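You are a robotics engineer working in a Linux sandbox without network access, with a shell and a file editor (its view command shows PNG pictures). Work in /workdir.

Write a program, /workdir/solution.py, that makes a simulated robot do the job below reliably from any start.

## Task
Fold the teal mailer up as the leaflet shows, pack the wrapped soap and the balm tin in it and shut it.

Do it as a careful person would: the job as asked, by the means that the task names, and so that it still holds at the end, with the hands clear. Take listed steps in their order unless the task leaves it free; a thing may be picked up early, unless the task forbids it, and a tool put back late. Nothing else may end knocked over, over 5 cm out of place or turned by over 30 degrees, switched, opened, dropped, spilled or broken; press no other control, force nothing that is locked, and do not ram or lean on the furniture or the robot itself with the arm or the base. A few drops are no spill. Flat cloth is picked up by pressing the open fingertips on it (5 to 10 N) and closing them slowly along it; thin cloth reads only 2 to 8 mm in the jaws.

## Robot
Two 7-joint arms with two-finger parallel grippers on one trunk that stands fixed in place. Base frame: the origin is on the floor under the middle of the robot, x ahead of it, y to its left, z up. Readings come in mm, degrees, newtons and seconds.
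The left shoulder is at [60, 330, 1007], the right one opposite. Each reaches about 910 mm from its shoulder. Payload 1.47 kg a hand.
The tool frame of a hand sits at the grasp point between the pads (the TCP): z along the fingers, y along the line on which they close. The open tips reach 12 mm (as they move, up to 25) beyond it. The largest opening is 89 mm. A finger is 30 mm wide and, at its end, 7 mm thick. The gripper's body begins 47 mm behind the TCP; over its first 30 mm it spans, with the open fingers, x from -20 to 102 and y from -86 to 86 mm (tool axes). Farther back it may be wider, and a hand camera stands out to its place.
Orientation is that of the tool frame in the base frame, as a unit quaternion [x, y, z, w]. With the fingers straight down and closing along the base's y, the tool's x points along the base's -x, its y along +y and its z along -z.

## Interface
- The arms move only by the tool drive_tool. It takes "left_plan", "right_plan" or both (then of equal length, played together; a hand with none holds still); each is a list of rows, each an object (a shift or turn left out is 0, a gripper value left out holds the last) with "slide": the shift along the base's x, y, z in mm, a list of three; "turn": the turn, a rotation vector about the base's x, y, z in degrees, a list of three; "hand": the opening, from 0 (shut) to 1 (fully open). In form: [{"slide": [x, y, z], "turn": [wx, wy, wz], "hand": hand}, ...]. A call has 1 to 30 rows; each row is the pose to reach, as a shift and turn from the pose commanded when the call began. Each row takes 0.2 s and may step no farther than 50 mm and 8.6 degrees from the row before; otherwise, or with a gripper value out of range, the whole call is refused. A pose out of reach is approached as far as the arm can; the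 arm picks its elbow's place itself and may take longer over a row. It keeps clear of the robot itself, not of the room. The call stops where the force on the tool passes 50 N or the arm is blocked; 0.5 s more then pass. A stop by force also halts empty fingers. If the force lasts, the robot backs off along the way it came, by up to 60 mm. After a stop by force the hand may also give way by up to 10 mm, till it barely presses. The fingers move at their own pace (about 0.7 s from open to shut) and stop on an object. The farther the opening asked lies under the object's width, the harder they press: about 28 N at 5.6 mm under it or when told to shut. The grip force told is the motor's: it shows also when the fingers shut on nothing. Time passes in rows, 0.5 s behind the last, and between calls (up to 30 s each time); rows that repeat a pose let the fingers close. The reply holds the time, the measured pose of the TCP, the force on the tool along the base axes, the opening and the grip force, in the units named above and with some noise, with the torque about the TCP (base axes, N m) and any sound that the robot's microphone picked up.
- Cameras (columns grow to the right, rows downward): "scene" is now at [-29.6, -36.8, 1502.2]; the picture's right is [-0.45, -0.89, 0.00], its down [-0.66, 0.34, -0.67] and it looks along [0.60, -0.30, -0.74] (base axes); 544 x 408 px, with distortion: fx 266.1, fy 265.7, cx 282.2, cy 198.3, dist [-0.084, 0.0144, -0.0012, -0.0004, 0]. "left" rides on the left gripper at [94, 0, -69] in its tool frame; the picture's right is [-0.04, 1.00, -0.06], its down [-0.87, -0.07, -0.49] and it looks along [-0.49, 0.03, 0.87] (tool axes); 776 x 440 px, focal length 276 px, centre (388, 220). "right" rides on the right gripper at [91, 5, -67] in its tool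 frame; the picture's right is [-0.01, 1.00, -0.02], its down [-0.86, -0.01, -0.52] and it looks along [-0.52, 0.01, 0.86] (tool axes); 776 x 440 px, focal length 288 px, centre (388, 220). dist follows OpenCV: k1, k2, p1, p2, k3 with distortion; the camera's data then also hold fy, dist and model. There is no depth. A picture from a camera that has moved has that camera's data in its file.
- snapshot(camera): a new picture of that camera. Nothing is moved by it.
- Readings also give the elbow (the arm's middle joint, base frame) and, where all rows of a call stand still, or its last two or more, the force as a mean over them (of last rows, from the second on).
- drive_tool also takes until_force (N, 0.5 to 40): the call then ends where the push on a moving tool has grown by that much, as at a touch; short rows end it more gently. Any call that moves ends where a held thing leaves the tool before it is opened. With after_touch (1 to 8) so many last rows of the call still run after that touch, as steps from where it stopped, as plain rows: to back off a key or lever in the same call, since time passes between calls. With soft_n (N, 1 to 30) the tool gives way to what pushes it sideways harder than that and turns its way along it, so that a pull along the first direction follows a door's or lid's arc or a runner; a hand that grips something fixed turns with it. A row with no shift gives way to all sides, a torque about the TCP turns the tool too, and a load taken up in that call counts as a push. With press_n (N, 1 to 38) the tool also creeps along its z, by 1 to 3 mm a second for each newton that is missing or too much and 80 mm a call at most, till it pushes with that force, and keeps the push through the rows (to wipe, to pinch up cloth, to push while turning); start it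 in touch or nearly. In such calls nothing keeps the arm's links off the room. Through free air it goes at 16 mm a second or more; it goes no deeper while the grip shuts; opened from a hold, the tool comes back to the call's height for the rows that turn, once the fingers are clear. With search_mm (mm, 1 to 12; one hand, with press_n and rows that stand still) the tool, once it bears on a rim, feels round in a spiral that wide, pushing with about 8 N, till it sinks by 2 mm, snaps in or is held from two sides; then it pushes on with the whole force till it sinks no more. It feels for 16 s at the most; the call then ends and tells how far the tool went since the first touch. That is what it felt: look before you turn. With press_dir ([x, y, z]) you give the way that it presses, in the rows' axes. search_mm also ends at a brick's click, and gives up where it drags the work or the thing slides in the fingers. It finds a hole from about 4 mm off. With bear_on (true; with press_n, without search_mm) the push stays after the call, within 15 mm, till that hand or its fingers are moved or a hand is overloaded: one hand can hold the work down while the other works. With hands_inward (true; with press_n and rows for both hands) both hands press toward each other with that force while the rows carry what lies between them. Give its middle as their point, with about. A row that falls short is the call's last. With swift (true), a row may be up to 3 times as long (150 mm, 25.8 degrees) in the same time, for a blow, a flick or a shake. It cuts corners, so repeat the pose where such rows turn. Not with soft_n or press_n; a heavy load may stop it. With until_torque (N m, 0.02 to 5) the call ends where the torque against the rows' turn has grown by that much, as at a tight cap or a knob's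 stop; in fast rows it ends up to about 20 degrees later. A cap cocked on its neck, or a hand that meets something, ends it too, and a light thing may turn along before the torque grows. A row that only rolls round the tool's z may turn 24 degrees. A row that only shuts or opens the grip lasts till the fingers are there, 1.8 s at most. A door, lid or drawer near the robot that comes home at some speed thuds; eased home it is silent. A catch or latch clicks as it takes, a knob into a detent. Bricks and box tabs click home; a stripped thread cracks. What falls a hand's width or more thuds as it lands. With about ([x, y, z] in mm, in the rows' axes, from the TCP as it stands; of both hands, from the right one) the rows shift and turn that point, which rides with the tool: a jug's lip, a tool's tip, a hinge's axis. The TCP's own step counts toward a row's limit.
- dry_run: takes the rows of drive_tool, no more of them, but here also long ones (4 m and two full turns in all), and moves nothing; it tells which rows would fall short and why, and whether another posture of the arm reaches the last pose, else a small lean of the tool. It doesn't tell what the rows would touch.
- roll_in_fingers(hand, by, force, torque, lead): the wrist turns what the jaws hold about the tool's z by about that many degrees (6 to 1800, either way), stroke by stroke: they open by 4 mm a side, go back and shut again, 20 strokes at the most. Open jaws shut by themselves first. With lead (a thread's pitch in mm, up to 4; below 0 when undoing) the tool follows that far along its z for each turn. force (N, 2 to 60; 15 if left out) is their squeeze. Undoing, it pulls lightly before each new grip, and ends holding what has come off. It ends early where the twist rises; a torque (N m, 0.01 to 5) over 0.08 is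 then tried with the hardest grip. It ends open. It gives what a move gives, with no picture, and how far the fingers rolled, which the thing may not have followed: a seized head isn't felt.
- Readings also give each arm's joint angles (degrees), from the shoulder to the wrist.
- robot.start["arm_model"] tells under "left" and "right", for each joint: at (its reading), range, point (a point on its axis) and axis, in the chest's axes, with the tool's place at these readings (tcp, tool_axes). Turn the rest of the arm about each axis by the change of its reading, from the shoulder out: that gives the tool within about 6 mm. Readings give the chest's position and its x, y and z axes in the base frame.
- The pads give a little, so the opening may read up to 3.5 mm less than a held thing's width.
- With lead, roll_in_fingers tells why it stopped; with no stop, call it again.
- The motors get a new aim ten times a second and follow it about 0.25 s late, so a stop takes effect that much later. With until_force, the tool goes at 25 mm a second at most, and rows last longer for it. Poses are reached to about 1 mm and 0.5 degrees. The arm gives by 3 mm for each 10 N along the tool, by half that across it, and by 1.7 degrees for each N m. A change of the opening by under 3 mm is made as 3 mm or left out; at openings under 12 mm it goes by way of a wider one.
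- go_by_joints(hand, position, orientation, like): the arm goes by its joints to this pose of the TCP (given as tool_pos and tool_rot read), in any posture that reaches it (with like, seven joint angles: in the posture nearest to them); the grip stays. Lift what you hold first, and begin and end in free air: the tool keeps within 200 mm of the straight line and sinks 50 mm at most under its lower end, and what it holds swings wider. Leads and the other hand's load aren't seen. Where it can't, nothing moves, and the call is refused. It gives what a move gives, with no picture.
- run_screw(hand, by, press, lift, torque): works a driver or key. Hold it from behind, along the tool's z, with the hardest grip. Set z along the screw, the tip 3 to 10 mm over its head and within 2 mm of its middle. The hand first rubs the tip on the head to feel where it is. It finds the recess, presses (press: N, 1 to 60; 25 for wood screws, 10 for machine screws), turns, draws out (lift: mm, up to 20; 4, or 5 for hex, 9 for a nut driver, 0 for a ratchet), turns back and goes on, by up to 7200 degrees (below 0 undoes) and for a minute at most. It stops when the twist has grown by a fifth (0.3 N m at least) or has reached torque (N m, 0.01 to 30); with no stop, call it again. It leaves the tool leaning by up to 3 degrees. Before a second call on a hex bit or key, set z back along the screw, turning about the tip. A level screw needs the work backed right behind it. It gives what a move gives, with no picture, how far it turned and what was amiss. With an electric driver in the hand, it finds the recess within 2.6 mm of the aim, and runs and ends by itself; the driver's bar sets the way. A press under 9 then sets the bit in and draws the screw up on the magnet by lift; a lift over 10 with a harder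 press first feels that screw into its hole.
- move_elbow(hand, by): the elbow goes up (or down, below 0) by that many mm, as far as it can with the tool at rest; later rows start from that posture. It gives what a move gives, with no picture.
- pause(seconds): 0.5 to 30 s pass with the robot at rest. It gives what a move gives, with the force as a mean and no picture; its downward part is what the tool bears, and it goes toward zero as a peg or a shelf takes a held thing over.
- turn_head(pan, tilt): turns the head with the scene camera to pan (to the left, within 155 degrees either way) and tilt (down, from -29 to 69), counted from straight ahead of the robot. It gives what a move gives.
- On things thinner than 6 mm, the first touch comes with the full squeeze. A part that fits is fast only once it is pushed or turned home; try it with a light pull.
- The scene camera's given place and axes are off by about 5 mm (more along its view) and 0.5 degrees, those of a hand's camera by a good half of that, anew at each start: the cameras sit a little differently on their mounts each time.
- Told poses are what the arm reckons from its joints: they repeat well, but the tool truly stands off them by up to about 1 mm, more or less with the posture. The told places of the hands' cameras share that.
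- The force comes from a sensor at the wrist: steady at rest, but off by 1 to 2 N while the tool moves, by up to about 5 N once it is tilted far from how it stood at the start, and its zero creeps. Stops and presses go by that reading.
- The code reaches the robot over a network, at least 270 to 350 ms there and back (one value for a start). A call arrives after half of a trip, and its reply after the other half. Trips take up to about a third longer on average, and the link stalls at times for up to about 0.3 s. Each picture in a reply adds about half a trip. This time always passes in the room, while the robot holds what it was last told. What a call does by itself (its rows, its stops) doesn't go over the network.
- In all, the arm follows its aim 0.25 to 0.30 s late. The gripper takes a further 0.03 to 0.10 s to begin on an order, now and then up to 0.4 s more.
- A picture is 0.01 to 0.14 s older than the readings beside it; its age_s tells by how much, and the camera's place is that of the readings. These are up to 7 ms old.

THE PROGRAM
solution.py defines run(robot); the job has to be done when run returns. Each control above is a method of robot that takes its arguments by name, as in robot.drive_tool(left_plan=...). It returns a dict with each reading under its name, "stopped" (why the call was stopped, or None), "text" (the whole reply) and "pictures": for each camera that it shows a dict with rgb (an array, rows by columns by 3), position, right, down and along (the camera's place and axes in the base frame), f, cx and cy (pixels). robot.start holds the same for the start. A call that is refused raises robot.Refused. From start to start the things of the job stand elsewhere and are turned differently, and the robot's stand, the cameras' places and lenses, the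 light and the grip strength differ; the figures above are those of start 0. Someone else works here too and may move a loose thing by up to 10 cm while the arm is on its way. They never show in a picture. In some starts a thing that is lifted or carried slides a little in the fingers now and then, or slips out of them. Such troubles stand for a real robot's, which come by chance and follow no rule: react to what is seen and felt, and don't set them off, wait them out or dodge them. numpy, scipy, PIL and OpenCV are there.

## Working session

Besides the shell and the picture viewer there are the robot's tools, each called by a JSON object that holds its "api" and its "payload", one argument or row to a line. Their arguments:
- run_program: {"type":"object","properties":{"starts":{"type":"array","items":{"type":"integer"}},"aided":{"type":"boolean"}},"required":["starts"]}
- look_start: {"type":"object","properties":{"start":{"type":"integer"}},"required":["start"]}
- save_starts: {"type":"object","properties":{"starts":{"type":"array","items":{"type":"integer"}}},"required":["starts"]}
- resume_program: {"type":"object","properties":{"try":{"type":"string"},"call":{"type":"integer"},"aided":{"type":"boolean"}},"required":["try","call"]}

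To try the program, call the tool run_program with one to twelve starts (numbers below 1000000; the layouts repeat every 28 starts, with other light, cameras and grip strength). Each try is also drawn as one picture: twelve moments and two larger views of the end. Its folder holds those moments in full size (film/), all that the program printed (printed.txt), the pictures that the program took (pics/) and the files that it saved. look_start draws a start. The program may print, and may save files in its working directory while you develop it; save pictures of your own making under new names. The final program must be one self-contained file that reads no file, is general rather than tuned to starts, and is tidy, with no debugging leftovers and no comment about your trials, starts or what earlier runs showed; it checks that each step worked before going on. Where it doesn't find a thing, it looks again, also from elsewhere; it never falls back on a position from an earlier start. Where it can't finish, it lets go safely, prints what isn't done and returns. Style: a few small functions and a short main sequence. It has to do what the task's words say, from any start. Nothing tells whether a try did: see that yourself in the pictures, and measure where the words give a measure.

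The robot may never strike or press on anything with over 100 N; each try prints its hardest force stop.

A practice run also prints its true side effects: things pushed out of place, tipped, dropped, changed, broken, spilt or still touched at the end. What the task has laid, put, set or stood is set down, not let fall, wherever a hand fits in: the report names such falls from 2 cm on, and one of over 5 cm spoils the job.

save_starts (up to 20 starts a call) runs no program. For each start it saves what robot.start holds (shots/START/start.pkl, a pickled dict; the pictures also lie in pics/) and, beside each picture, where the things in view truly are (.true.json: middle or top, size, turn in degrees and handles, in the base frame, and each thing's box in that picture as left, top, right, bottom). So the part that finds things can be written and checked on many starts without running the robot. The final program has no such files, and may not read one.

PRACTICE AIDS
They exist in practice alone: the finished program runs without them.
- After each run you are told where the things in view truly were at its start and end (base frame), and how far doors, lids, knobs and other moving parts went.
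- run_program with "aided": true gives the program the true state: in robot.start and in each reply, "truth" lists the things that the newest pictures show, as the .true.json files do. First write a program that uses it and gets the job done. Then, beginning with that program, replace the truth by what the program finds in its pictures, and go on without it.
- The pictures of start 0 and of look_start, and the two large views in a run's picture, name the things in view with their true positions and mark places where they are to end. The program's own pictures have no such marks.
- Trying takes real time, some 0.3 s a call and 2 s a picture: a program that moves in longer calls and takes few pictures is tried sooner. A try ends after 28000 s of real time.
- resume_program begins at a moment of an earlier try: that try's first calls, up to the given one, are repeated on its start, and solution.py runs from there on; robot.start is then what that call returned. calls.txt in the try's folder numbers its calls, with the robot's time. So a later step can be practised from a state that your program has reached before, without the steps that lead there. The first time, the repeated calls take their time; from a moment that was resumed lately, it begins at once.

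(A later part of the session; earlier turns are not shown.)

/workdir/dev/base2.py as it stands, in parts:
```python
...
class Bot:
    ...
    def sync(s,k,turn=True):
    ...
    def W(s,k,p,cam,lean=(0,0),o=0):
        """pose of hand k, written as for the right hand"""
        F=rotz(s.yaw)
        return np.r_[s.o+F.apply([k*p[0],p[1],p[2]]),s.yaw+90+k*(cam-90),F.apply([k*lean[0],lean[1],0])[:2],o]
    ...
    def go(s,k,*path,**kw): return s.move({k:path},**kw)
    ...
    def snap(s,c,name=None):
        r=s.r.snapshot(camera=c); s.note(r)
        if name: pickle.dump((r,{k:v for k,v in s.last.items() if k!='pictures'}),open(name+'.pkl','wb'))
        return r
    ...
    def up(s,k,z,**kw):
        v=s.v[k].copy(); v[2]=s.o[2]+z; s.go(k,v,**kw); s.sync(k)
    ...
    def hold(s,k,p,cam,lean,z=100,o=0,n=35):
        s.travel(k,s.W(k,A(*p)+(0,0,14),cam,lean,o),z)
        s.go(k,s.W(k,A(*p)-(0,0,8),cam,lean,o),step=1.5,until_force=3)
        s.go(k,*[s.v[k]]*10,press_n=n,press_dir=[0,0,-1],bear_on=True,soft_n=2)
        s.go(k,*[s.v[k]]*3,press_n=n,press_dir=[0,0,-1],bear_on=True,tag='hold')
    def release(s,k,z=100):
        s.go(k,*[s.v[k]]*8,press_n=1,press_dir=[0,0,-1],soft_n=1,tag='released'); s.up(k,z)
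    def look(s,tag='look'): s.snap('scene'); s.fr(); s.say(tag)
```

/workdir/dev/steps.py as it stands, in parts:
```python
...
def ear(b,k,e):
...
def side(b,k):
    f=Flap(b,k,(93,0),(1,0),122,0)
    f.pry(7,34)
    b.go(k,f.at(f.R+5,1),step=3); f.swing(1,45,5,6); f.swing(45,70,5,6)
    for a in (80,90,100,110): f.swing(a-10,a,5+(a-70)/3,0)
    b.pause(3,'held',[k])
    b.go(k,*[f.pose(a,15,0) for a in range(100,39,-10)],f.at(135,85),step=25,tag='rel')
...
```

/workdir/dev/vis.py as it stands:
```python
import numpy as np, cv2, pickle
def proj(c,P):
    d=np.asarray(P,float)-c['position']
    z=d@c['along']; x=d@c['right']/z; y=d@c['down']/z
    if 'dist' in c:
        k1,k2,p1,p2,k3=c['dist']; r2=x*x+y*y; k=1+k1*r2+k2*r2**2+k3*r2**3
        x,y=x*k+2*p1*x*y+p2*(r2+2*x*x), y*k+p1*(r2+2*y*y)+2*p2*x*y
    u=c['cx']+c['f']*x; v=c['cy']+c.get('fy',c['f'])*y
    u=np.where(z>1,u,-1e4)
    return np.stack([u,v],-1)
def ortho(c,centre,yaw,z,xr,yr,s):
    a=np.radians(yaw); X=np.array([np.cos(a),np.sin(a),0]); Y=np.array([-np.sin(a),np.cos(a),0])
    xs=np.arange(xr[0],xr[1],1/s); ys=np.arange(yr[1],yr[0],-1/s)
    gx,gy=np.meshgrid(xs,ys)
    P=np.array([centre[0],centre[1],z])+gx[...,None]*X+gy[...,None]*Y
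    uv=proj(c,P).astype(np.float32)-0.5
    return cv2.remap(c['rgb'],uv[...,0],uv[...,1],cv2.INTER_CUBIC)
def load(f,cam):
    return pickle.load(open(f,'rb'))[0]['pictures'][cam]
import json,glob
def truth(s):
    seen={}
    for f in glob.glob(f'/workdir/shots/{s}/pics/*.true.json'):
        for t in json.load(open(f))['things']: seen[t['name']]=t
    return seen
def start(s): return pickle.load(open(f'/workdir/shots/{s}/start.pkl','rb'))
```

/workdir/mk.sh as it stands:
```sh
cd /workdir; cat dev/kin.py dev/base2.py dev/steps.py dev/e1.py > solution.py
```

View /workdir/start0/pics/000_scene.png

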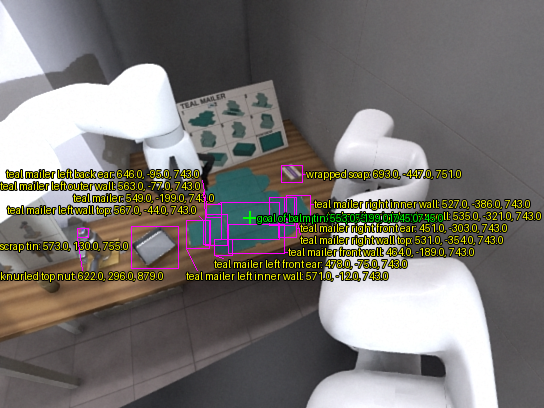

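View /workdir/runs/037_start16/film.png

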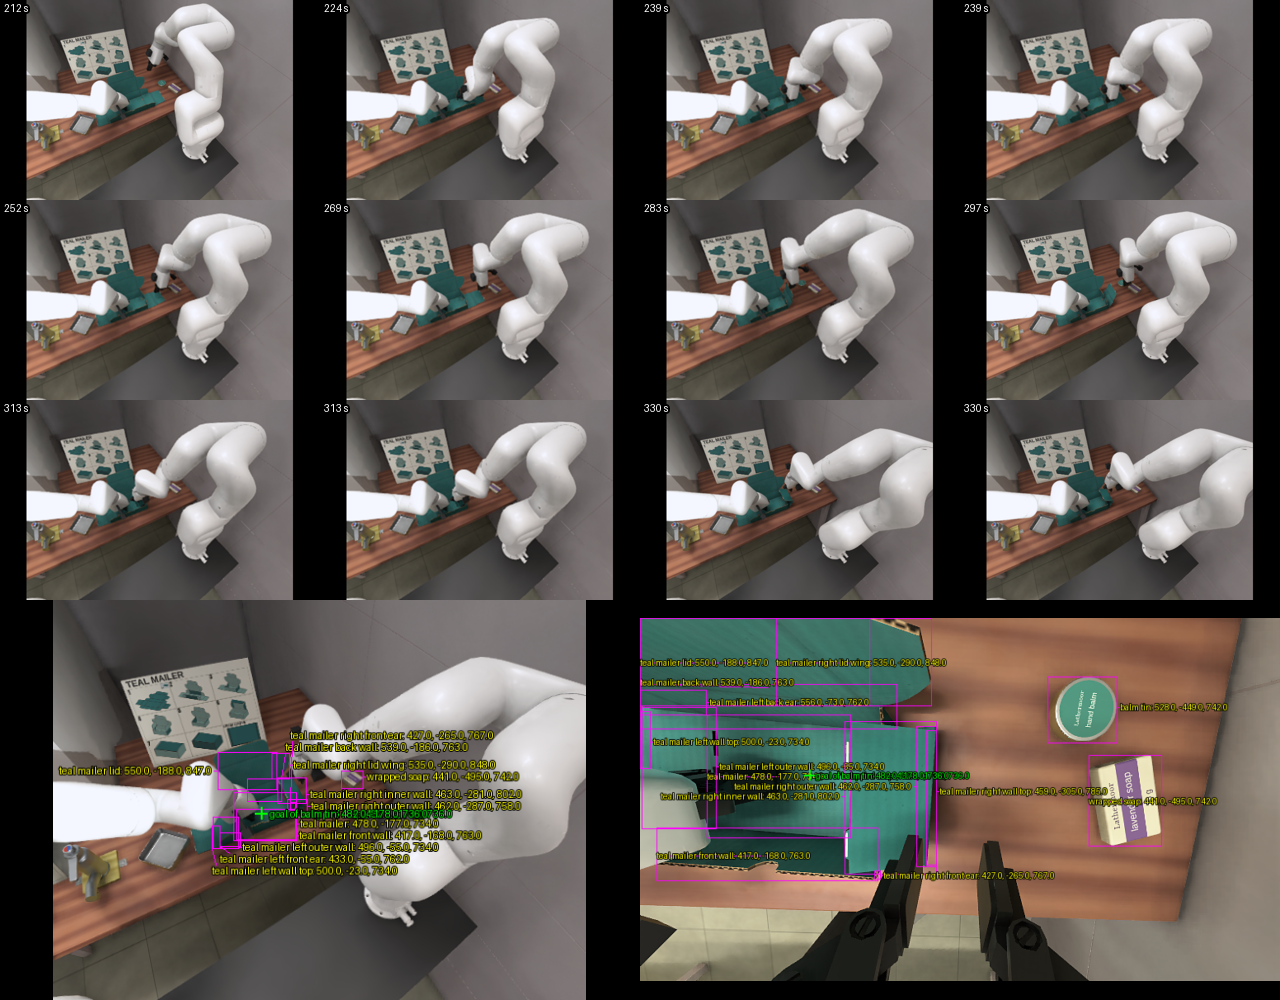

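View /workdir/runs/037_start16/pics/190_left.png

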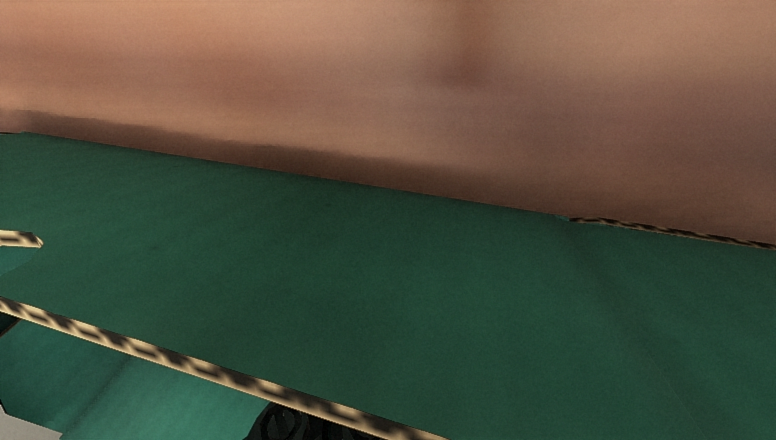

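```bash
cd /workdir && for r in 027 028 034 035 036; do echo == $r; cut -c1-190 runs/${r}_start16/printed.txt | grep -v '^   !' | tail -32; done
```

```text
== 027
57.1 low l[21.9,-133.5,1.5] F[0.0,0.2,0.2] o0 fw=8 M[495,-183,734] -97 t0
59.6 press l[21.4,-130.1,0.3] F[2.9,-10.2,3.3] o0 fw=6 M[495,-183,734] -97 t0
61.6 lift l[21.5,-128.5,8.4] F[0.2,-8.2,0.3] o0 fw=14 M[495,-183,734] -97 t0
63.6 lift l[21.5,-125.8,16.8] F[0.8,-6.3,-1.0] o0 fw=23 M[495,-183,734] -97 t0
65.7 lift l[21.6,-121.6,26.0] F[0.2,-5.6,-1.0] o0 fw=33 M[495,-183,734] -97 t0
68.5 60 l[21.6,-99.2,47.0] F[-0.4,-4.3,0.9] o0 fw=63 M[495,-183,734] -97 t0
70.5 90 l[21.2,-69.7,49.3] F[-0.2,-3.2,0.9] o0 fw=94 M[495,-183,734] -97 t0
72.2 a110 l[21.3,-53.4,47.5] F[0.0,-3.2,0.7] o0 fw=113 M[495,-183,734] -97 t0
73.8 a125 l[21.5,-42.9,41.9] F[-0.3,-3.3,0.9] o0 fw=127 M[495,-183,734] -97 t0
75.0 a130 l[21.6,-39.9,40.2] F[-0.2,-3.3,0.8] o0 fw=131 M[495,-183,734] -97 t0
76.2 a135 l[21.6,-36.5,38.4] F[0.2,-3.8,2.2] o0 fw=135 M[495,-183,734] -97 t0
77.5 a140 l[21.5,-34.2,36.4] F[1.3,-5.8,4.1] o0 fw=138 lfe=-6 rfe=-6 M[495,-183,734] -97 t0
86.3 held l[21.4,-33.8,36.0] F[0.7,-4.9,3.6] o0 r[35.1,0.5,4.4] F[0.6,-1.0,36.3] o0 fw=139 lfe=-8 rfe=-8 M[495,-183,734] -97 t0
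89.7 rel l[22.0,-108.6,52.0] F[-0.1,0.3,0.2] o0 fw=82 M[495,-183,734] -97 t0
92.7  fw=82 M[489,-184,734] -97 t0
108.9 hold l[34.3,29.4,6.4] F[2.2,-1.1,33.5] o0 fw=82 M[492,-185,734] -97 t0
110.2 table r[100.9,228.5,3.1] F[0.9,1.3,2.8] o0 fw=82 M[492,-185,734] -97 t0
112.2 free r[100.5,231.7,3.0] F[0.2,0.2,-0.1] o0 fw=82 M[492,-185,734] -97 t0
== 028
91.0 look fw=82 M[495,-183,734] -97 t0
93.8 released r[35.5,-7.2,6.1] F[0.2,0.5,1.7] o0 fw=82 M[489,-183,734] -97 t0
95.5 look fw=82 M[489,-183,734] -97 t0
110.0 hold l[33.5,27.0,6.1] F[2.8,-2.1,35.7] o0 fw=82 M[491,-185,734] -97 t0
110.0 look fw=82 M[491,-185,734] -97 t0
115.5 table r[100.2,237.0,1.0] F[0.1,0.9,0.9] o0 fw=82 M[491,-185,734] -97 t0
117.5 free r[100.1,232.3,0.9] F[0.1,0.3,0.1] o0 fw=82 M[491,-185,734] -97 t0
120.4 press r[99.9,224.3,3.5] F[0.1,2.3,3.3] o0 fw=82 M[491,-185,734] -97 t0
122.4 lift r[100.0,216.8,6.8] F[0.2,0.3,-0.3] o0 fw=82 M[491,-185,734] -97 t0
124.6 lift r[99.8,201.1,20.5] F[0.1,0.4,-0.1] o0 fw=82 M[491,-185,734] -97 t0
126.9 lift r[99.5,183.5,33.2] F[-0.1,0.4,0.0] o0 fw=82 M[491,-185,734] -97 t0
129.1 lift r[99.8,165.5,46.2] F[0.1,0.2,0.0] o0 fw=82 M[491,-185,734] -97 t0
131.3 lift r[99.6,146.8,58.8] F[0.5,0.2,-0.2] o0 fw=82 M[491,-185,734] -97 t0
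133.5 lift r[100.0,126.3,71.6] F[0.3,0.1,0.1] o0 fw=82 M[491,-185,734] -97 t0
137.3 wait r[100.4,111.7,71.9] F[0.3,0.3,0.3] o0 fw=82 M[491,-185,734] -97 t0
140.6 rel r[99.7,220.3,27.5] F[0.3,0.7,0.2] o0 fw=82 M[491,-185,734] -97 t0
140.6 look fw=82 M[491,-185,734] -97 t0
== 034
110.0 look fw=82 M[491,-185,734] -97 t0
119.5 slide r[105.1,225.8,-0.4] F[0.7,8.3,2.2] o0 fw=82 M[490,-185,734] -97 t0
123.0 pry r[105.9,217.7,42.7] F[1.3,7.0,0.9] o0 bw=10 fw=82 l=9 rlw=6 M[489,-184,734] -98 t0
126.4 pry r[105.9,198.4,83.5] F[1.0,6.3,1.7] o0 bw=21 fw=82 l=16 rlw=7 M[489,-184,734] -98 t0
133.0 let go bw=5 fw=82 l=2 rlw=1 M[489,-184,734] -98 t0
139.5 swing r[104.2,180.7,102.9] F[0.7,2.4,-0.6] o0 bw=34 fw=82 l=15 rlw=3 M[489,-184,734] -98 t0
143.6 swing r[103.6,78.5,148.4] F[0.6,1.9,-0.6] o0 bw=78 fw=82 l=14 rlw=5 M[489,-184,734] -98 t0
150.5 rel r[104.2,239.0,84.9] F[0.6,1.0,0.1] o0 bw=38 fw=82 l=5 rlw=1 M[489,-185,734] -98 t0
152.9 released l[41.0,17.5,6.6] F[-0.6,1.0,2.6] o0 bw=37 fw=82 l=4 rlw=1 M[484,-179,734] -98 t0
164.5 hold l[183.8,1.7,5.9] F[1.7,-1.9,35.2] o0 fw=82 l=4 rlw=1 M[485,-180,734] -98 t0
164.5 look fw=82 l=4 rlw=1 M[485,-180,734] -98 t0
172.4 swing r[102.7,67.7,116.4] F[0.5,2.0,-0.3] o0 bw=84 l=10 rlw=5 tf=1 M[481,-179,736] -99 t1
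175.9 swing r[102.7,-2.3,95.1] F[0.5,1.2,0.5] o0 l=10 rlw=5 M[481,-179,734] -99 t0
177.3 swing r[103.2,-10.6,89.7] F[1.2,0.7,0.2] o0 l=10 rlw=5 M[481,-179,734] -99 t0
178.8 swing r[102.7,-18.3,82.3] F[0.2,1.2,0.2] o0 l=10 rlw=5 M[481,-179,734] -99 t0
180.2 swing r[102.8,-25.3,75.0] F[1.1,1.7,1.4] o0 l=11 rlw=6 M[481,-179,734] -99 t0
181.6 swing r[103.2,-31.6,66.5] F[2.0,2.4,1.4] o0 lbe=-3 l=15 rbe=-3 rlw=9 M[481,-179,734] -99 t0
190.4 held r[102.9,-32.1,66.3] F[1.8,1.4,1.8] o0 lbe=-5 l=14 rbe=-5 rlw=9 M[481,-179,734] -99 t0
193.7 rel r[103.2,145.6,95.6] F[0.8,0.0,0.2] o0 bw=81 l=5 rlw=2 tf=1 M[481,-179,734] -99 t0
193.7 look bw=81 l=5 rlw=2 tf=1 M[481,-179,734] -99 t0
== 035
193.9 look bw=81 l=5 rlw=2 tf=1 M[481,-179,734] -99 t0
200.0 released l[183.0,-2.4,6.8] F[-0.6,0.8,1.4] o0 bw=80 fw=82 rlw=2 M[477,-175,734] -98 t0
211.9 hold l[34.1,-3.5,4.5] F[3.1,-1.2,34.9] o0 bw=79 fw=82 l=5 rlw=2 M[478,-177,734] -98 t0
211.9 look bw=79 fw=82 l=5 rlw=2 M[478,-177,734] -98 t0
214.0  r[189.9,60.3,110.5] F[0.9,0.1,0.2] o0 q[-9,8,-8,126,32,54,60] l[32.5,0.3,4.6] F[3.2,-0.9,35.0] o0 q[28,40,20,106,-9,20,-139] bw=79 fw=82 l=5 rlw=2 M[478,-177,734] -98 t0
216.6 behind r[124.8,87.6,19.9] F[0.6,0.5,0.1] o0 bw=81 fw=82 l=5 rlw=2 M[478,-177,734] -98 t0
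220.4 90 r[116.1,37.1,23.0] F[15.7,9.3,0.9] o0 bw=93 fw=82 l=8 rbe=54 rlw=24 M[476,-176,734] -100 t0
222.1 120 r[92.0,23.3,21.4] F[4.6,-0.2,2.0] o0 bw=93 fw=82 l=8 rbe=124 rlw=77 M[474,-175,734] -100 t0
223.1 125 r[89.5,24.6,21.0] F[4.5,-0.5,2.2] o0 bw=92 fw=82 l=8 rbe=131 rlw=84 M[474,-175,734] -100 t0
224.2 130 r[88.0,26.2,21.1] F[5.2,-1.0,2.3] o0 bw=91 fw=82 l=8 rbe=136 rlw=87 M[474,-175,734] -100 t0
225.2 135 r[86.3,27.9,21.1] F[7.1,-1.6,1.9] o0 bw=91 fw=82 l=8 rbe=141 rlw=89 M[474,-175,734] -100 t0
226.2 140 r[85.7,29.2,21.4] F[8.4,-1.7,1.4] o0 bw=90 fw=82 l=8 rbe=144 rlw=90 M[475,-175,734] -100 t0
227.3 145 r[84.1,32.9,21.7] F[8.6,-0.7,1.5] o0 bw=90 fw=82 l=8 rbe=144 rlw=90 M[477,-174,734] -99 t0
234.1 held r[84.0,33.1,21.6] F[8.3,-0.1,1.1] o0 bw=90 fw=82 l=8 rbe=144 rlw=91 M[477,-174,734] -99 t0
236.5 rel r[175.2,15.7,75.6] F[0.8,-0.1,-0.5] o0 bw=81 fw=82 l=5 rbe=85 rlw=52 M[477,-174,734] -99 t0
238.9 behind r[124.9,-87.0,20.2] F[1.0,0.0,0.0] o0 bw=81 fw=82 l=5 rbe=85 M[477,-174,734] -99 t0
242.8 90 r[105.0,-30.4,20.8] F[1.2,-0.0,0.2] o0 bw=81 fw=87 l=5 rbe=85 rfe=85 rlw=52 M[477,-174,734] -99 t0
244.4 120 r[90.2,-23.2,21.2] F[1.8,0.7,0.4] o0 bw=81 fw=85 l=5 rbe=85 rfe=110 rlw=52 M[477,-174,734] -99 t0
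245.5 125 r[87.5,-24.5,20.1] F[1.5,0.5,0.5] o0 bw=81 fw=84 l=5 rbe=85 rfe=114 rlw=52 M[477,-174,734] -99 t0
246.5 130 r[85.9,-26.5,20.3] F[1.3,0.5,0.5] o0 bw=81 fw=82 l=5 rbe=85 rfe=118 rlw=52 M[477,-174,734] -99 t0
247.5 135 r[84.3,-28.2,20.1] F[1.4,1.2,0.5] o0 bw=81 fw=81 l=5 rbe=85 rfe=121 rlw=52 M[477,-174,734] -99 t0
254.3 held r[84.4,-28.2,20.1] F[1.5,0.7,0.5] o0 bw=81 fw=81 l=5 rbe=85 rfe=121 rlw=52 M[477,-174,734] -99 t0
256.6 rel r[175.2,-15.3,75.3] F[0.7,0.1,-0.5] o0 bw=81 fw=81 l=5 rfe=71 rlw=52 M[477,-174,734] -99 t0
256.6 look bw=81 fw=81 l=5 rfe=71 rlw=52 M[477,-174,734] -99 t0
== 036
214.0 look bw=79 fw=82 l=5 rlw=2 M[478,-177,734] -98 t0
217.6 behind r[136.3,89.8,23.8] F[0.5,0.7,-0.1] o0 q[-7,17,2,137,94,25,19] bw=79 fw=82 l=5 rlw=2 M[478,-177,734] -98 t0
220.8 90 r[104.3,25.7,23.5] F[2.0,0.4,0.7] o0 bw=92 fw=82 l=5 rbe=92 rlw=2 M[478,-177,734] -98 t0
222.8 80 r[79.4,26.2,24.1] F[1.8,0.3,0.5] o0 bw=82 fw=82 l=5 rbe=130 rlw=2 M[478,-177,734] -98 t0
224.2 75 r[75.1,29.3,24.1] F[1.3,0.2,0.3] o0 bw=78 fw=82 rbe=136 rlw=2 M[478,-177,734] -98 t0
230.0 held r[75.1,29.2,24.1] F[1.1,-0.2,0.6] o0 bw=78 fw=82 rbe=136 rlw=2 M[478,-177,734] -98 t0
232.5 rel r[174.7,9.3,69.5] F[0.8,0.5,-0.5] o0 bw=77 fw=82 rbe=80 rlw=2 M[478,-177,734] -98 t0
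235.9 behind r[136.6,-89.9,25.2] F[0.9,0.2,-0.1] o0 q[-11,-7,11,161,36,28,66] bw=77 fw=82 l=5 rbe=80 M[478,-177,734] -98 t0
239.1 90 r[104.6,-25.6,23.1] F[1.9,-0.3,0.1] o0 bw=77 fw=90 rbe=80 rfe=92 rlw=2 M[478,-177,734] -98 t0
241.2 80 r[79.7,-25.0,23.1] F[1.6,0.7,0.5] o0 bw=77 fw=83 rbe=80 rfe=132 rlw=2 M[478,-177,734] -98 t0
242.4 75 r[74.6,-28.7,23.6] F[1.5,0.6,0.0] o0 bw=77 fw=80 l=5 rbe=80 rfe=140 M[478,-177,734] -98 t0
248.2 held r[74.7,-28.4,23.8] F[1.5,0.9,0.1] o0 bw=77 fw=80 l=5 rbe=80 rfe=139 M[478,-177,734] -98 t0
251.4 rel r[174.1,-9.6,69.3] F[0.6,0.6,0.1] o0 bw=77 fw=79 rbe=80 rfe=81 rlw=2 M[478,-177,734] -98 t0
251.4 look bw=77 fw=79 rbe=80 rfe=81 rlw=2 M[478,-177,734] -98 t0
261.9 slide r[231.3,0.2,-0.3] F[9.1,0.1,1.9] o0 bw=77 fw=79 l=5 rbe=80 rfe=81 M[478,-177,734] -98 t0
265.3 pry r[224.3,0.4,34.8] F[6.2,-0.0,0.9] o0 bw=77 fw=79 l=5 rbe=80 rfe=81 riw=11 row=6 rwt=12 M[478,-177,734] -98 t0
268.7 pry r[206.1,0.5,66.8] F[0.8,0.0,0.0] o0 bw=77 fw=79 l=5 rbe=80 rlw=2 M[478,-177,734] -98 t0
274.9 let go bw=77 fw=79 l=5 rbe=80 rfe=81 M[478,-177,734] -98 t0
280.6 swing r[194.2,0.5,82.1] F[3.4,0.8,1.2] o0 bw=77 fw=79 l=5 rbe=80 riw=14 rlw=2 row=29 rwt=18 M[478,-177,734] -98 t0
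283.5 swing r[150.8,0.2,110.4] F[2.2,0.6,0.3] o0 bw=77 fw=79 rbe=80 rfe=81 riw=10 rlw=1 row=58 rwt=15 M[478,-177,734] -98 t0
285.3 swing r[130.4,-0.2,112.8] F[1.6,0.7,0.3] o0 bw=76 fw=79 rbe=83 rfe=84 riw=8 rlw=1 row=70 rwt=13 M[478,-177,734] -98 t0
287.1 swing r[109.0,-0.0,111.6] F[1.5,0.3,0.3] o0 bw=76 fw=79 rbe=87 rfe=87 riw=7 rlw=1 row=82 rwt=12 M[478,-177,734] -98 t0
288.9 swing r[90.4,-0.5,107.0] F[2.4,-0.1,-0.1] o0 bw=76 fw=79 rbe=91 rfe=91 riw=8 rlw=1 row=91 rwt=14 M[478,-177,734] -98 t0
290.8 swing r[73.3,0.3,100.0] F[3.2,1.0,0.6] o0 bw=76 fw=78 l=5 rbe=104 rfe=107 riw=13 rlw=1 row=94 rwt=25 M[478,-177,734] -98 t0
294.6 held r[73.5,0.2,100.0] F[2.3,1.5,1.2] o0 bw=76 fw=78 l=5 rbe=103 rfe=106 riw=13 rlw=1 row=93 rwt=25 M[478,-177,734] -98 t0
297.2 rel r[245.1,0.4,85.2] F[0.9,0.5,-0.5] o0 bw=76 fw=78 l=5 rbe=80 rfe=81 riw=1 row=51 rwt=11 M[478,-177,734] -98 t0
297.2 look bw=76 fw=78 l=5 rbe=80 rfe=81 riw=1 row=51 rwt=11 M[478,-177,734] -98 t0
```

```bash
cd /workdir
cat >> dev/steps.py <<'E'
def hold_ears(b,k):
    Q=lambda x,z,o:b.W(k,(x,0,z),270,(0,0),o)
    b.go(k,Q(98,120,22),Q(98,70,22),Q(98,70,22)); b.go(k,Q(98,18,22),step=8,tag='at ears')
    b.go(k,*[Q(98,17,0)]*4,tag='pinch'); b.go(k,Q(90,17,0),step=3)
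    b.go(k,Q(90,0,0),step=1.5,until_force=12,tag='down')
    b.go(k,*[b.v[k]]*8,press_n=25,press_dir=[0,0,-1],bear_on=True,soft_n=2)
    b.go(k,*[b.v[k]]*3,press_n=25,press_dir=[0,0,-1],bear_on=True,tag='hold')
def spin(b,k,cam,z=190):
    b.up(k,z); v=b.W(k,(150,-60,z),cam); u=v.copy(); u[3]=b.v[k][3]; b.go(k,u,v); b.sync(k)
E
sed -i 's/f.pry(7,34)/f.pry(6,26)/' dev/steps.py
cat > dev/e1.py <<'E'
def run(robot):
    b=Bot(robot); b.look(); print(b.v)
    b.release(-1); b.look()
    spin(b,-1,0); spin(b,1,270)
    b.hold(1,(35,-5,3),270,(15,-5)); b.look()
    b.go(-1,b.W(-1,(190,60,110),0))
    ear(b,-1,1); ear(b,-1,-1); b.look()
    side(b,-1); b.look()
    spin(b,-1,270); b.look()
    hold_ears(b,-1); b.snap('left'); b.snap('right'); b.look()
E
sh mk.sh
```

```text
(no output)
```

{"api": "resume_program", "payload": {
  "try": "036_start16",
  "call": 127,
  "aided": true
}}

```text
start 16: the program ran to its end; ended at 326 s after 10 calls; force stops 0; side effects: none; picture: runs/038_start16/film.png
truly, at the start (base frame, mm): teal mailer middle [493.0, -183.0, 734.0], turned -96.0 degrees; wrapped soap middle [441.0, -495.0, 742.0], turned 11.0 degrees; teal mailer inside top [497.0, -184.0, 736.0], turned -96.0 degrees; balm tin middle [528.0, -449.0, 742.0], turned -9.0 degrees; teal mailer left front ear middle [422.0, -60.0, 734.0], turned to -0.0 degrees (shut 90.0, open 0.0); teal mailer left outer wall middle [507.0, -61.0, 734.0], turned to -0.0 degrees (shut 90.0, open 0.0); teal mailer left wall top middle [510.0, -28.0, 734.0], turned to 0.0 degrees (shut 90.0, open 0.0); teal mailer left inner wall middle [514.0, 4.0, 734.0], turned to 0.0 degrees (shut 90.0, open 0.0); teal mailer front wall middle [408.0, -174.0, 734.0],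 turned to 0.0 degrees (shut 90.0, open 0.0); teal mailer left back ear middle [590.0, -78.0, 734.0], turned to 0.0 degrees (shut 90.0, open 0.0); teal mailer back wall middle [579.0, -193.0, 734.0], turned to -0.0 degrees (shut 90.0, open 0.0); scrap tin middle [518.0, 116.0, 746.0], turned -140.0 degrees; teal mailer right inner wall middle [473.0, -370.0, 734.0], turned to 0.0 degrees (shut 90.0, open 0.0); teal mailer right front ear middle [396.0, -288.0, 734.0], turned to -0.0 degrees (shut 90.0, open 0.0); teal mailer left lid wing middle [675.0, -99.0, 734.0], turned to 0.0 degrees (shut 90.0, open 0.0); teal mailer right outer wall middle [480.0, -305.0, 734.0], turned to -0.0 degrees (shut 90.0, open 0.0)
truly, at the end (base frame, mm): teal mailer middle [473.0, -172.0, 734.0], turned -98.0 degrees; wrapped soap middle [441.0, -495.0, 742.0], turned 11.0 degrees; teal mailer inside top [477.0, -173.0, 736.0], turned -98.0 degrees; balm tin middle [528.0, -449.0, 742.0], turned -9.0 degrees; teal mailer right inner wall middle [452.0, -318.0, 812.0], turned to 1.4 degrees (shut 90.0, open 0.0); teal mailer right wall top middle [454.0, -303.0, 783.0], turned to 11.2 degrees (shut 90.0, open 0.0); teal mailer right lid wing middle [538.0, -287.0, 846.0], turned to 1.4 degrees (shut 90.0, open 0.0); teal mailer left lid wing middle [568.0, -82.0, 846.0], turned to 0.0 degrees (shut 90.0, open 0.0); teal mailer left front ear middle [428.0, -50.0, 762.0], turned to -0.8 degrees (shut 90.0, open 0.0); teal mailer right front ear middle [422.0, -260.0, 767.0], turned to 81.2 degrees (shut 90.0, open 0.0); teal mailer right outer wall middle [457.0, -283.0, 757.0], turned to 50.6 degrees (shut 90.0, open 0.0); teal mailer right back ear middle [499.0, -272.0, 768.0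], turned to 79.4 degrees (shut 90.0, open 0.0); teal mailer tuck flap middle [566.0, -186.0, 925.0], turned to 1.3 degrees (shut 90.0, open 0.0); teal mailer left wall top middle [496.0, -18.0, 734.0], turned to -0.0 degrees (shut 90.0, open 0.0); teal mailer left outer wall middle [491.0, -51.0, 734.0], turned to 0.0 degrees (shut 90.0, open 0.0); teal mailer left inner wall middle [501.0, 14.0, 734.0], turned to 0.0 degrees (shut 90.0, open 0.0)
truly, parts that move: teal mailer left front ear turns from 90 (shut) to 0 (open) degrees: -0 at the start, -0.8 to -0 on the way, -0.8 at the end; teal mailer left outer wall turns from 90 (shut) to 0 (open) degrees: -0 at the start, -0 to -0 on the way, 0 at the end; teal mailer left wall top turns from 90 (shut) to 0 (open) degrees: 0 at the start, 0 to 0 on the way, -0 at the end; teal mailer left inner wall turns from 90 (shut) to 0 (open) degrees: 0 at the start, 0 to 0 on the way, 0 at the end; teal mailer front wall turns from 90 (shut) to 0 (open) degrees: 0 at the start, 0 to 78.4 on the way, 78.4 at the end; teal mailer left back ear turns from 90 (shut) to 0 (open) degrees: 0 at the start, -0.9 to 0 on the way, -0.9 at the end; teal mailer back wall turns from 90 (shut) to 0 (open) degrees: -0 at the start, -0 to 75.7 on the way, 75.4 at the end; teal mailer right inner wall turns from 90 (shut) to 0 (open) degrees: 0 at the start, 0 to 1.4 on the way, 1.4 at the end
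297.2 look bw=76 fw=78 l=5 rbe=80 rfe=81 riw=1 rwt=11 M[478,-177,734] -98 t0
{1: array([ 4.44295197e+02, -4.19668456e+02,  8.18233187e+02, -9.80269336e+01,
        1.13404629e-02,  1.61630234e-01,  0.00000000e+00]), -1: array([ 483.06115165, -145.2372995 ,  737.67970155, -188.94878653,
         -5.43206777,   17.62672934,    0.        ])}
300.1 released l[37.4,-5.8,5.4] F[-0.5,1.1,1.1] o0 bw=75 fw=78 l=5 rbe=79 rfe=81 riw=1 rwt=11 M[473,-172,734] -98 t0
301.7 look bw=75 fw=78 l=5 riw=1 rlw=1 row=51 rwt=11 tf=1 M[473,-172,734] -98 t0
   ! the right forearm leant on something, up to 65 N | stopped in row 8 (right hand): the arm was blocked (forearm on something outside); the commanded pose is now the measured one
326.3 EXIT r[156.3,-58.4,188.7] F[0.8,0.6,-0.1] o0 q[36,-30,-31,144,-17,63,-154] rbe=79 rfe=81 riw=1 rlw=1 row=51 rwt=11 tf=1 M[473,-172,734] -98 t0
```

View /workdir/runs/038_start16/film.png

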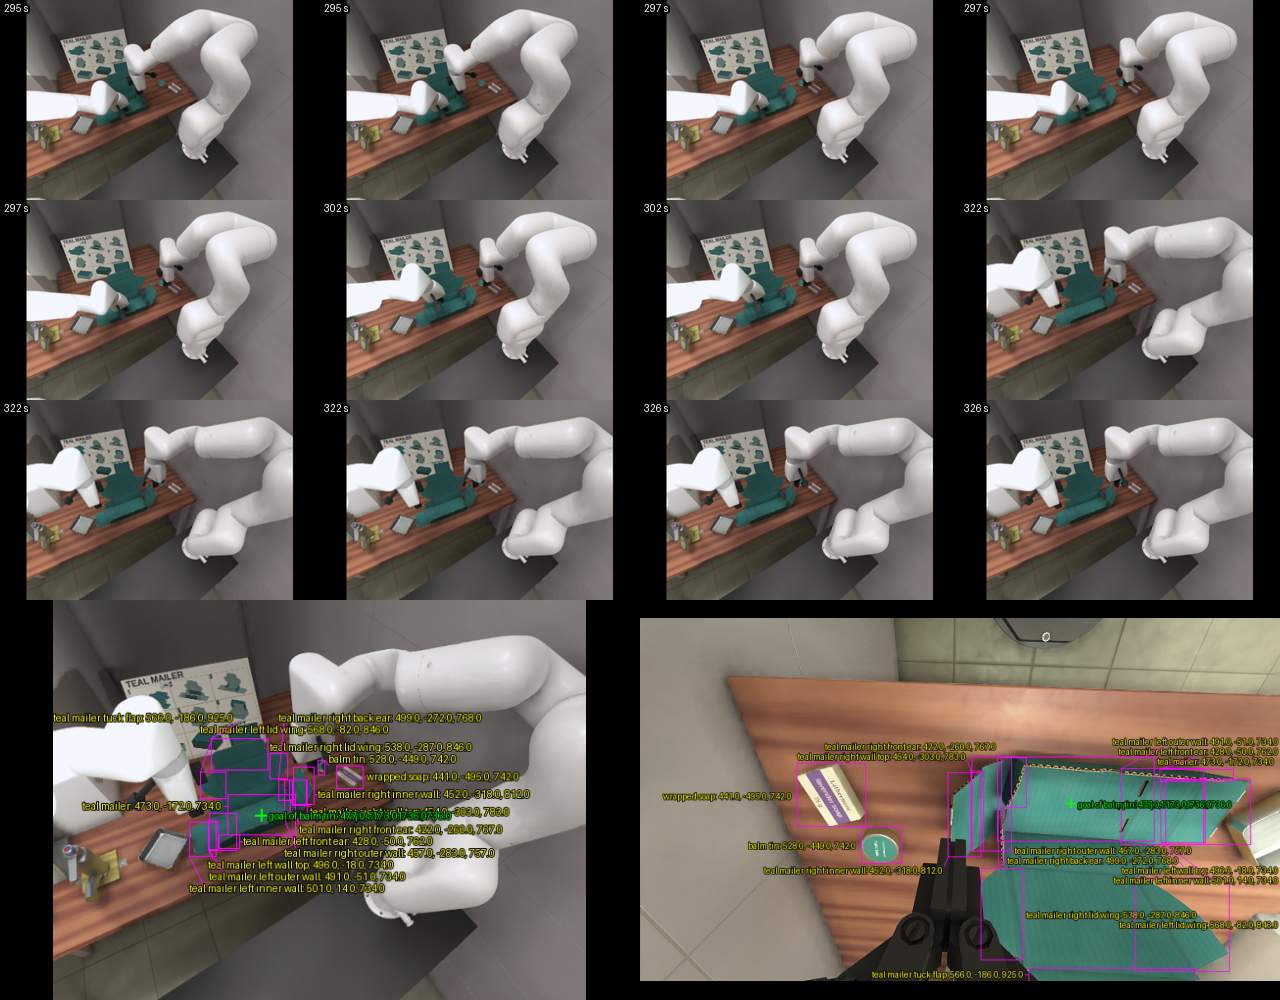

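```bash
cd /workdir && cat /tmp/lay.py; ls /tmp/*.png; cat /tmp/show2.py; python3 /tmp/show2.py | cut -c1-200
```

```text
import sys; sys.path.insert(0,'/workdir/dev')
from vis import *
ims=[]
for s in range(28):
    st=start(s); t=truth(s); m=t['teal mailer']
    im=ortho(st['pictures']['scene'],(0,0),-90,m['foot_top_z'][0],(-550,750),(150,1000),0.3)
    im=np.ascontiguousarray(im)
    im=np.clip(im.astype(float)*110/np.median(im[60:200,100:300].max(2)),0,255).astype(np.uint8)
    f=lambda x,y:(int((550-y)*0.3),int((1000-x)*0.3))
    for n in('wrapped soap','balm tin','scrap tin'):
        if n in t: cv2.circle(im,f(*t[n]['centre'][:2]),2,(255,0,0),-1)
    for sg in(1,-1): cv2.circle(im,f(60,330*sg),int(715*.3),(255,255,0),1)
    cv2.putText(im,str(s),(3,20),0,.7,(255,255,0),2)
    ims.append(im)
ims=[i[:255,:390] for i in ims]
cv2.imwrite('/tmp/lay.png',np.vstack([np.hstack(ims[i:i+4]) for i in range(0,28,4)])[...,::-1])
/tmp/lay.png
import json,sys,glob,pickle
names=set()
for s in range(28):
    seen={}
    for f in glob.glob(f'shots/{s}/pics/*.true.json'):
        for t in json.load(open(f))['things']:
            t.pop('box',None); seen[t['name']]=t
    names|=set(seen)
    d=pickle.load(open(f'shots/{s}/start.pkl','rb'))
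    def g(n):
        t=seen.get(n)
        if not t: return f'{n[:6]} none'
        return f"{n[:6]} {[int(v) for v in t['centre']]} {[int(v) for v in t['size']]} y{t['yaw']:.0f}"
    print(s,g('teal mailer'),'|',g('wrapped soap'),'|',g('balm tin'),'|',g('scrap tin')[:26], d['head pan, tilt'])
print(names)
0 teal m [549, -199, 743] [186, 113, 3] y-97 | wrappe [693, -447, 751] [81, 52, 18] y5 | balm t [452, -505, 751] [57, 57, 18] y14 | scrap  [573, 130, 755] [11 [-27.0, 48.0]
1 teal m [590, -203, 746] [186, 113, 3] y-38 | wrappe [683, -433, 755] [78, 50, 20] y-142 | balm t [419, -312, 753] [58, 58, 17] y-85 | scrap  [408, 132, 759] [11 [-22.9, 48.4]
2 teal m [552, -203, 749] [186, 113, 3] y-92 | wrappe [588, -474, 757] [73, 47, 20] y12 | balm t [713, -414, 756] [57, 57, 17] y142 | scrap  [441, 123, 762] [12 [-25.9, 48.8]
3 teal m [540, 92, 737] [186, 113, 3] y-59 | wrappe [655, -165, 745] [79, 50, 20] y-114 | balm t [850, -34, 744] [58, 58, 18] y33 | scrap  [422, 423, 749] [11 [-4.7, 49.2]
4 teal m [526, -72, 733] [186, 113, 3] y9 | wrappe [498, -321, 742] [74, 47, 20] y-169 | balm t [343, -248, 741] [55, 55, 19] y-134 | scrap  none [-14.9, 55.9]
5 teal m [528, -193, 745] [186, 113, 3] y-53 | wrappe [465, -381, 753] [84, 54, 19] y8 | balm t [525, -454, 753] [51, 51, 18] y-59 | scrap  [436, 167, 757] [11 [-20.8, 52.8]
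6 teal m [417, -156, 736] [186, 113, 3] y-122 | wrappe [411, -508, 744] [82, 53, 19] y-30 | balm t [586, -508, 744] [56, 56, 18] y9 | scrap  [362, 104, 749] [10 [-26.2, 55.2]
7 teal m [400, -107, 732] [186, 113, 3] y-91 | wrappe [539, -270, 740] [79, 51, 19] y1 | balm t [492, -392, 740] [53, 53, 19] y86 | scrap  none [-14.3, 57.6]
8 teal m [453, -254, 748] [186, 113, 3] y-112 | wrappe [553, -550, 756] [82, 52, 18] y-98 | balm t [446, -587, 756] [54, 54, 18] y76 | scrap  [391, 16, 761] [121 [-35.3, 53.4]
9 teal m [440, -144, 736] [186, 113, 3] y-23 | wrappe [599, -393, 744] [80, 51, 18] y-100 | balm t [501, -371, 744] [55, 55, 19] y-4 | scrap  [381, 176, 749] [11 [-18.3, 54.8]
10 teal m [578, -21, 749] [186, 113, 3] y-121 | wrappe [547, -400, 756] [84, 54, 18] y-138 | balm t [526, -306, 756] [54, 54, 18] y23 | scrap  [451, 221, 761] [12 [-24.5, 51.3]
11 teal m [416, -54, 749] [186, 113, 3] y-61 | wrappe [678, -199, 756] [78, 50, 18] y153 | balm t [646, -386, 757] [52, 52, 19] y66 | scrap  none [-12.9, 54.6]
12 teal m [540, -237, 736] [186, 113, 3] y-33 | wrappe [503, -470, 745] [73, 47, 20] y-63 | balm t [650, -497, 744] [54, 54, 18] y26 | scrap  [403, 78, 749] [107 [-26.9, 50.5]
13 teal m [489, -284, 735] [186, 113, 3] y19 | wrappe [454, -496, 743] [81, 52, 19] y-10 | balm t [591, -544, 742] [56, 56, 18] y-35 | scrap  [381, 55, 747] [117 [-38.0, 41.7]
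14 teal m [455, -230, 736] [186, 113, 3] y-91 | wrappe [630, -450, 744] [84, 54, 19] y-6 | balm t [364, -426, 743] [52, 52, 17] y76 | scrap  none [-23.3, 51.4]
15 teal m [439, -208, 744] [186, 113, 3] y-157 | wrappe [281, -604, 752] [78, 50, 20] y-46 | balm t [309, -459, 751] [55, 55, 17] y39 | scrap  [449, 83, 756] [114 [-33.2, 56.2]
16 teal m [493, -183, 734] [186, 113, 3] y-96 | wrappe [441, -495, 742] [81, 52, 19] y11 | balm t [528, -449, 742] [56, 56, 19] y-9 | scrap  [518, 116, 746] [10 [-34.1, 54.3]
17 teal m [422, -265, 736] [186, 113, 3] y-107 | wrappe [402, -581, 744] [82, 52, 19] y-55 | balm t [501, -508, 743] [54, 54, 17] y-176 | scrap  [416, 69, 749] [112 [-32.9, 53.6]
18 teal m [542, -187, 749] [186, 113, 3] y-115 | wrappe [390, -528, 757] [80, 51, 19] y14 | balm t [584, -447, 757] [58, 58, 18] y-13 | scrap  [421, 49, 761] [117 [-28.4, 51.0]
19 teal m [498, -192, 737] [186, 113, 3] y165 | wrappe [504, -565, 745] [82, 53, 18] y164 | balm t [644, -545, 744] [58, 58, 17] y26 | scrap  [454, 66, 750] [124 [-28.4, 51.2]
20 teal m [468, -221, 737] [186, 113, 3] y14 | wrappe [392, -458, 746] [73, 47, 20] y18 | balm t [500, -425, 746] [57, 57, 19] y-59 | scrap  [405, 129, 751] [12 [-28.8, 54.4]
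21 teal m [562, 138, 735] [186, 113, 3] y-34 | wrappe [809, -56, 743] [82, 53, 19] y170 | balm t [606, -74, 742] [55, 55, 17] y-16 | scrap  [407, 440, 748] [12 [7.5, 49.2]
22 teal m [427, -111, 751] [186, 113, 3] y-50 | wrappe [523, -420, 759] [83, 54, 19] y179 | balm t [398, -471, 758] [58, 58, 18] y-79 | scrap  none [-30.3, 57.0]
23 teal m [533, -110, 734] [186, 113, 3] y-33 | wrappe [417, -313, 743] [83, 53, 20] y-116 | balm t [486, -447, 741] [53, 53, 18] y10 | scrap  [457, 189, 746] [12 [-24.6, 54.9]
24 teal m [581, -227, 743] [186, 113, 3] y-16 | wrappe [601, -432, 751] [84, 54, 18] y-109 | balm t [719, -472, 752] [56, 56, 19] y-134 | scrap  [460, 144, 756] [12 [-26.9, 48.1]
25 teal m [426, -178, 734] [186, 113, 3] y-9 | wrappe [329, -422, 742] [79, 51, 18] y-90 | balm t [429, -355, 742] [59, 59, 17] y171 | scrap  none [-30.9, 57.2]
26 teal m [423, -229, 751] [186, 113, 3] y-1 | wrappe [461, -442, 758] [80, 51, 18] y-62 | balm t [312, -469, 759] [58, 58, 19] y21 | scrap  [410, 184, 763] [11 [-28.9, 54.5]
27 teal m [533, 164, 739] [186, 113, 3] y-53 | wrappe [650, -151, 747] [84, 54, 19] y-42 | balm t [809, -22, 747] [53, 53, 19] y107 | scrap  [390, 464, 752] [10 [0.8, 50.3]
{'teal mailer left outer wall', 'wrapped soap', 'teal mailer lid', 'chrome handle', 'teal mailer right outer wall', 'teal mailer left back ear', 'teal mailer tuck flap', 'teal mailer left front ear', 
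```

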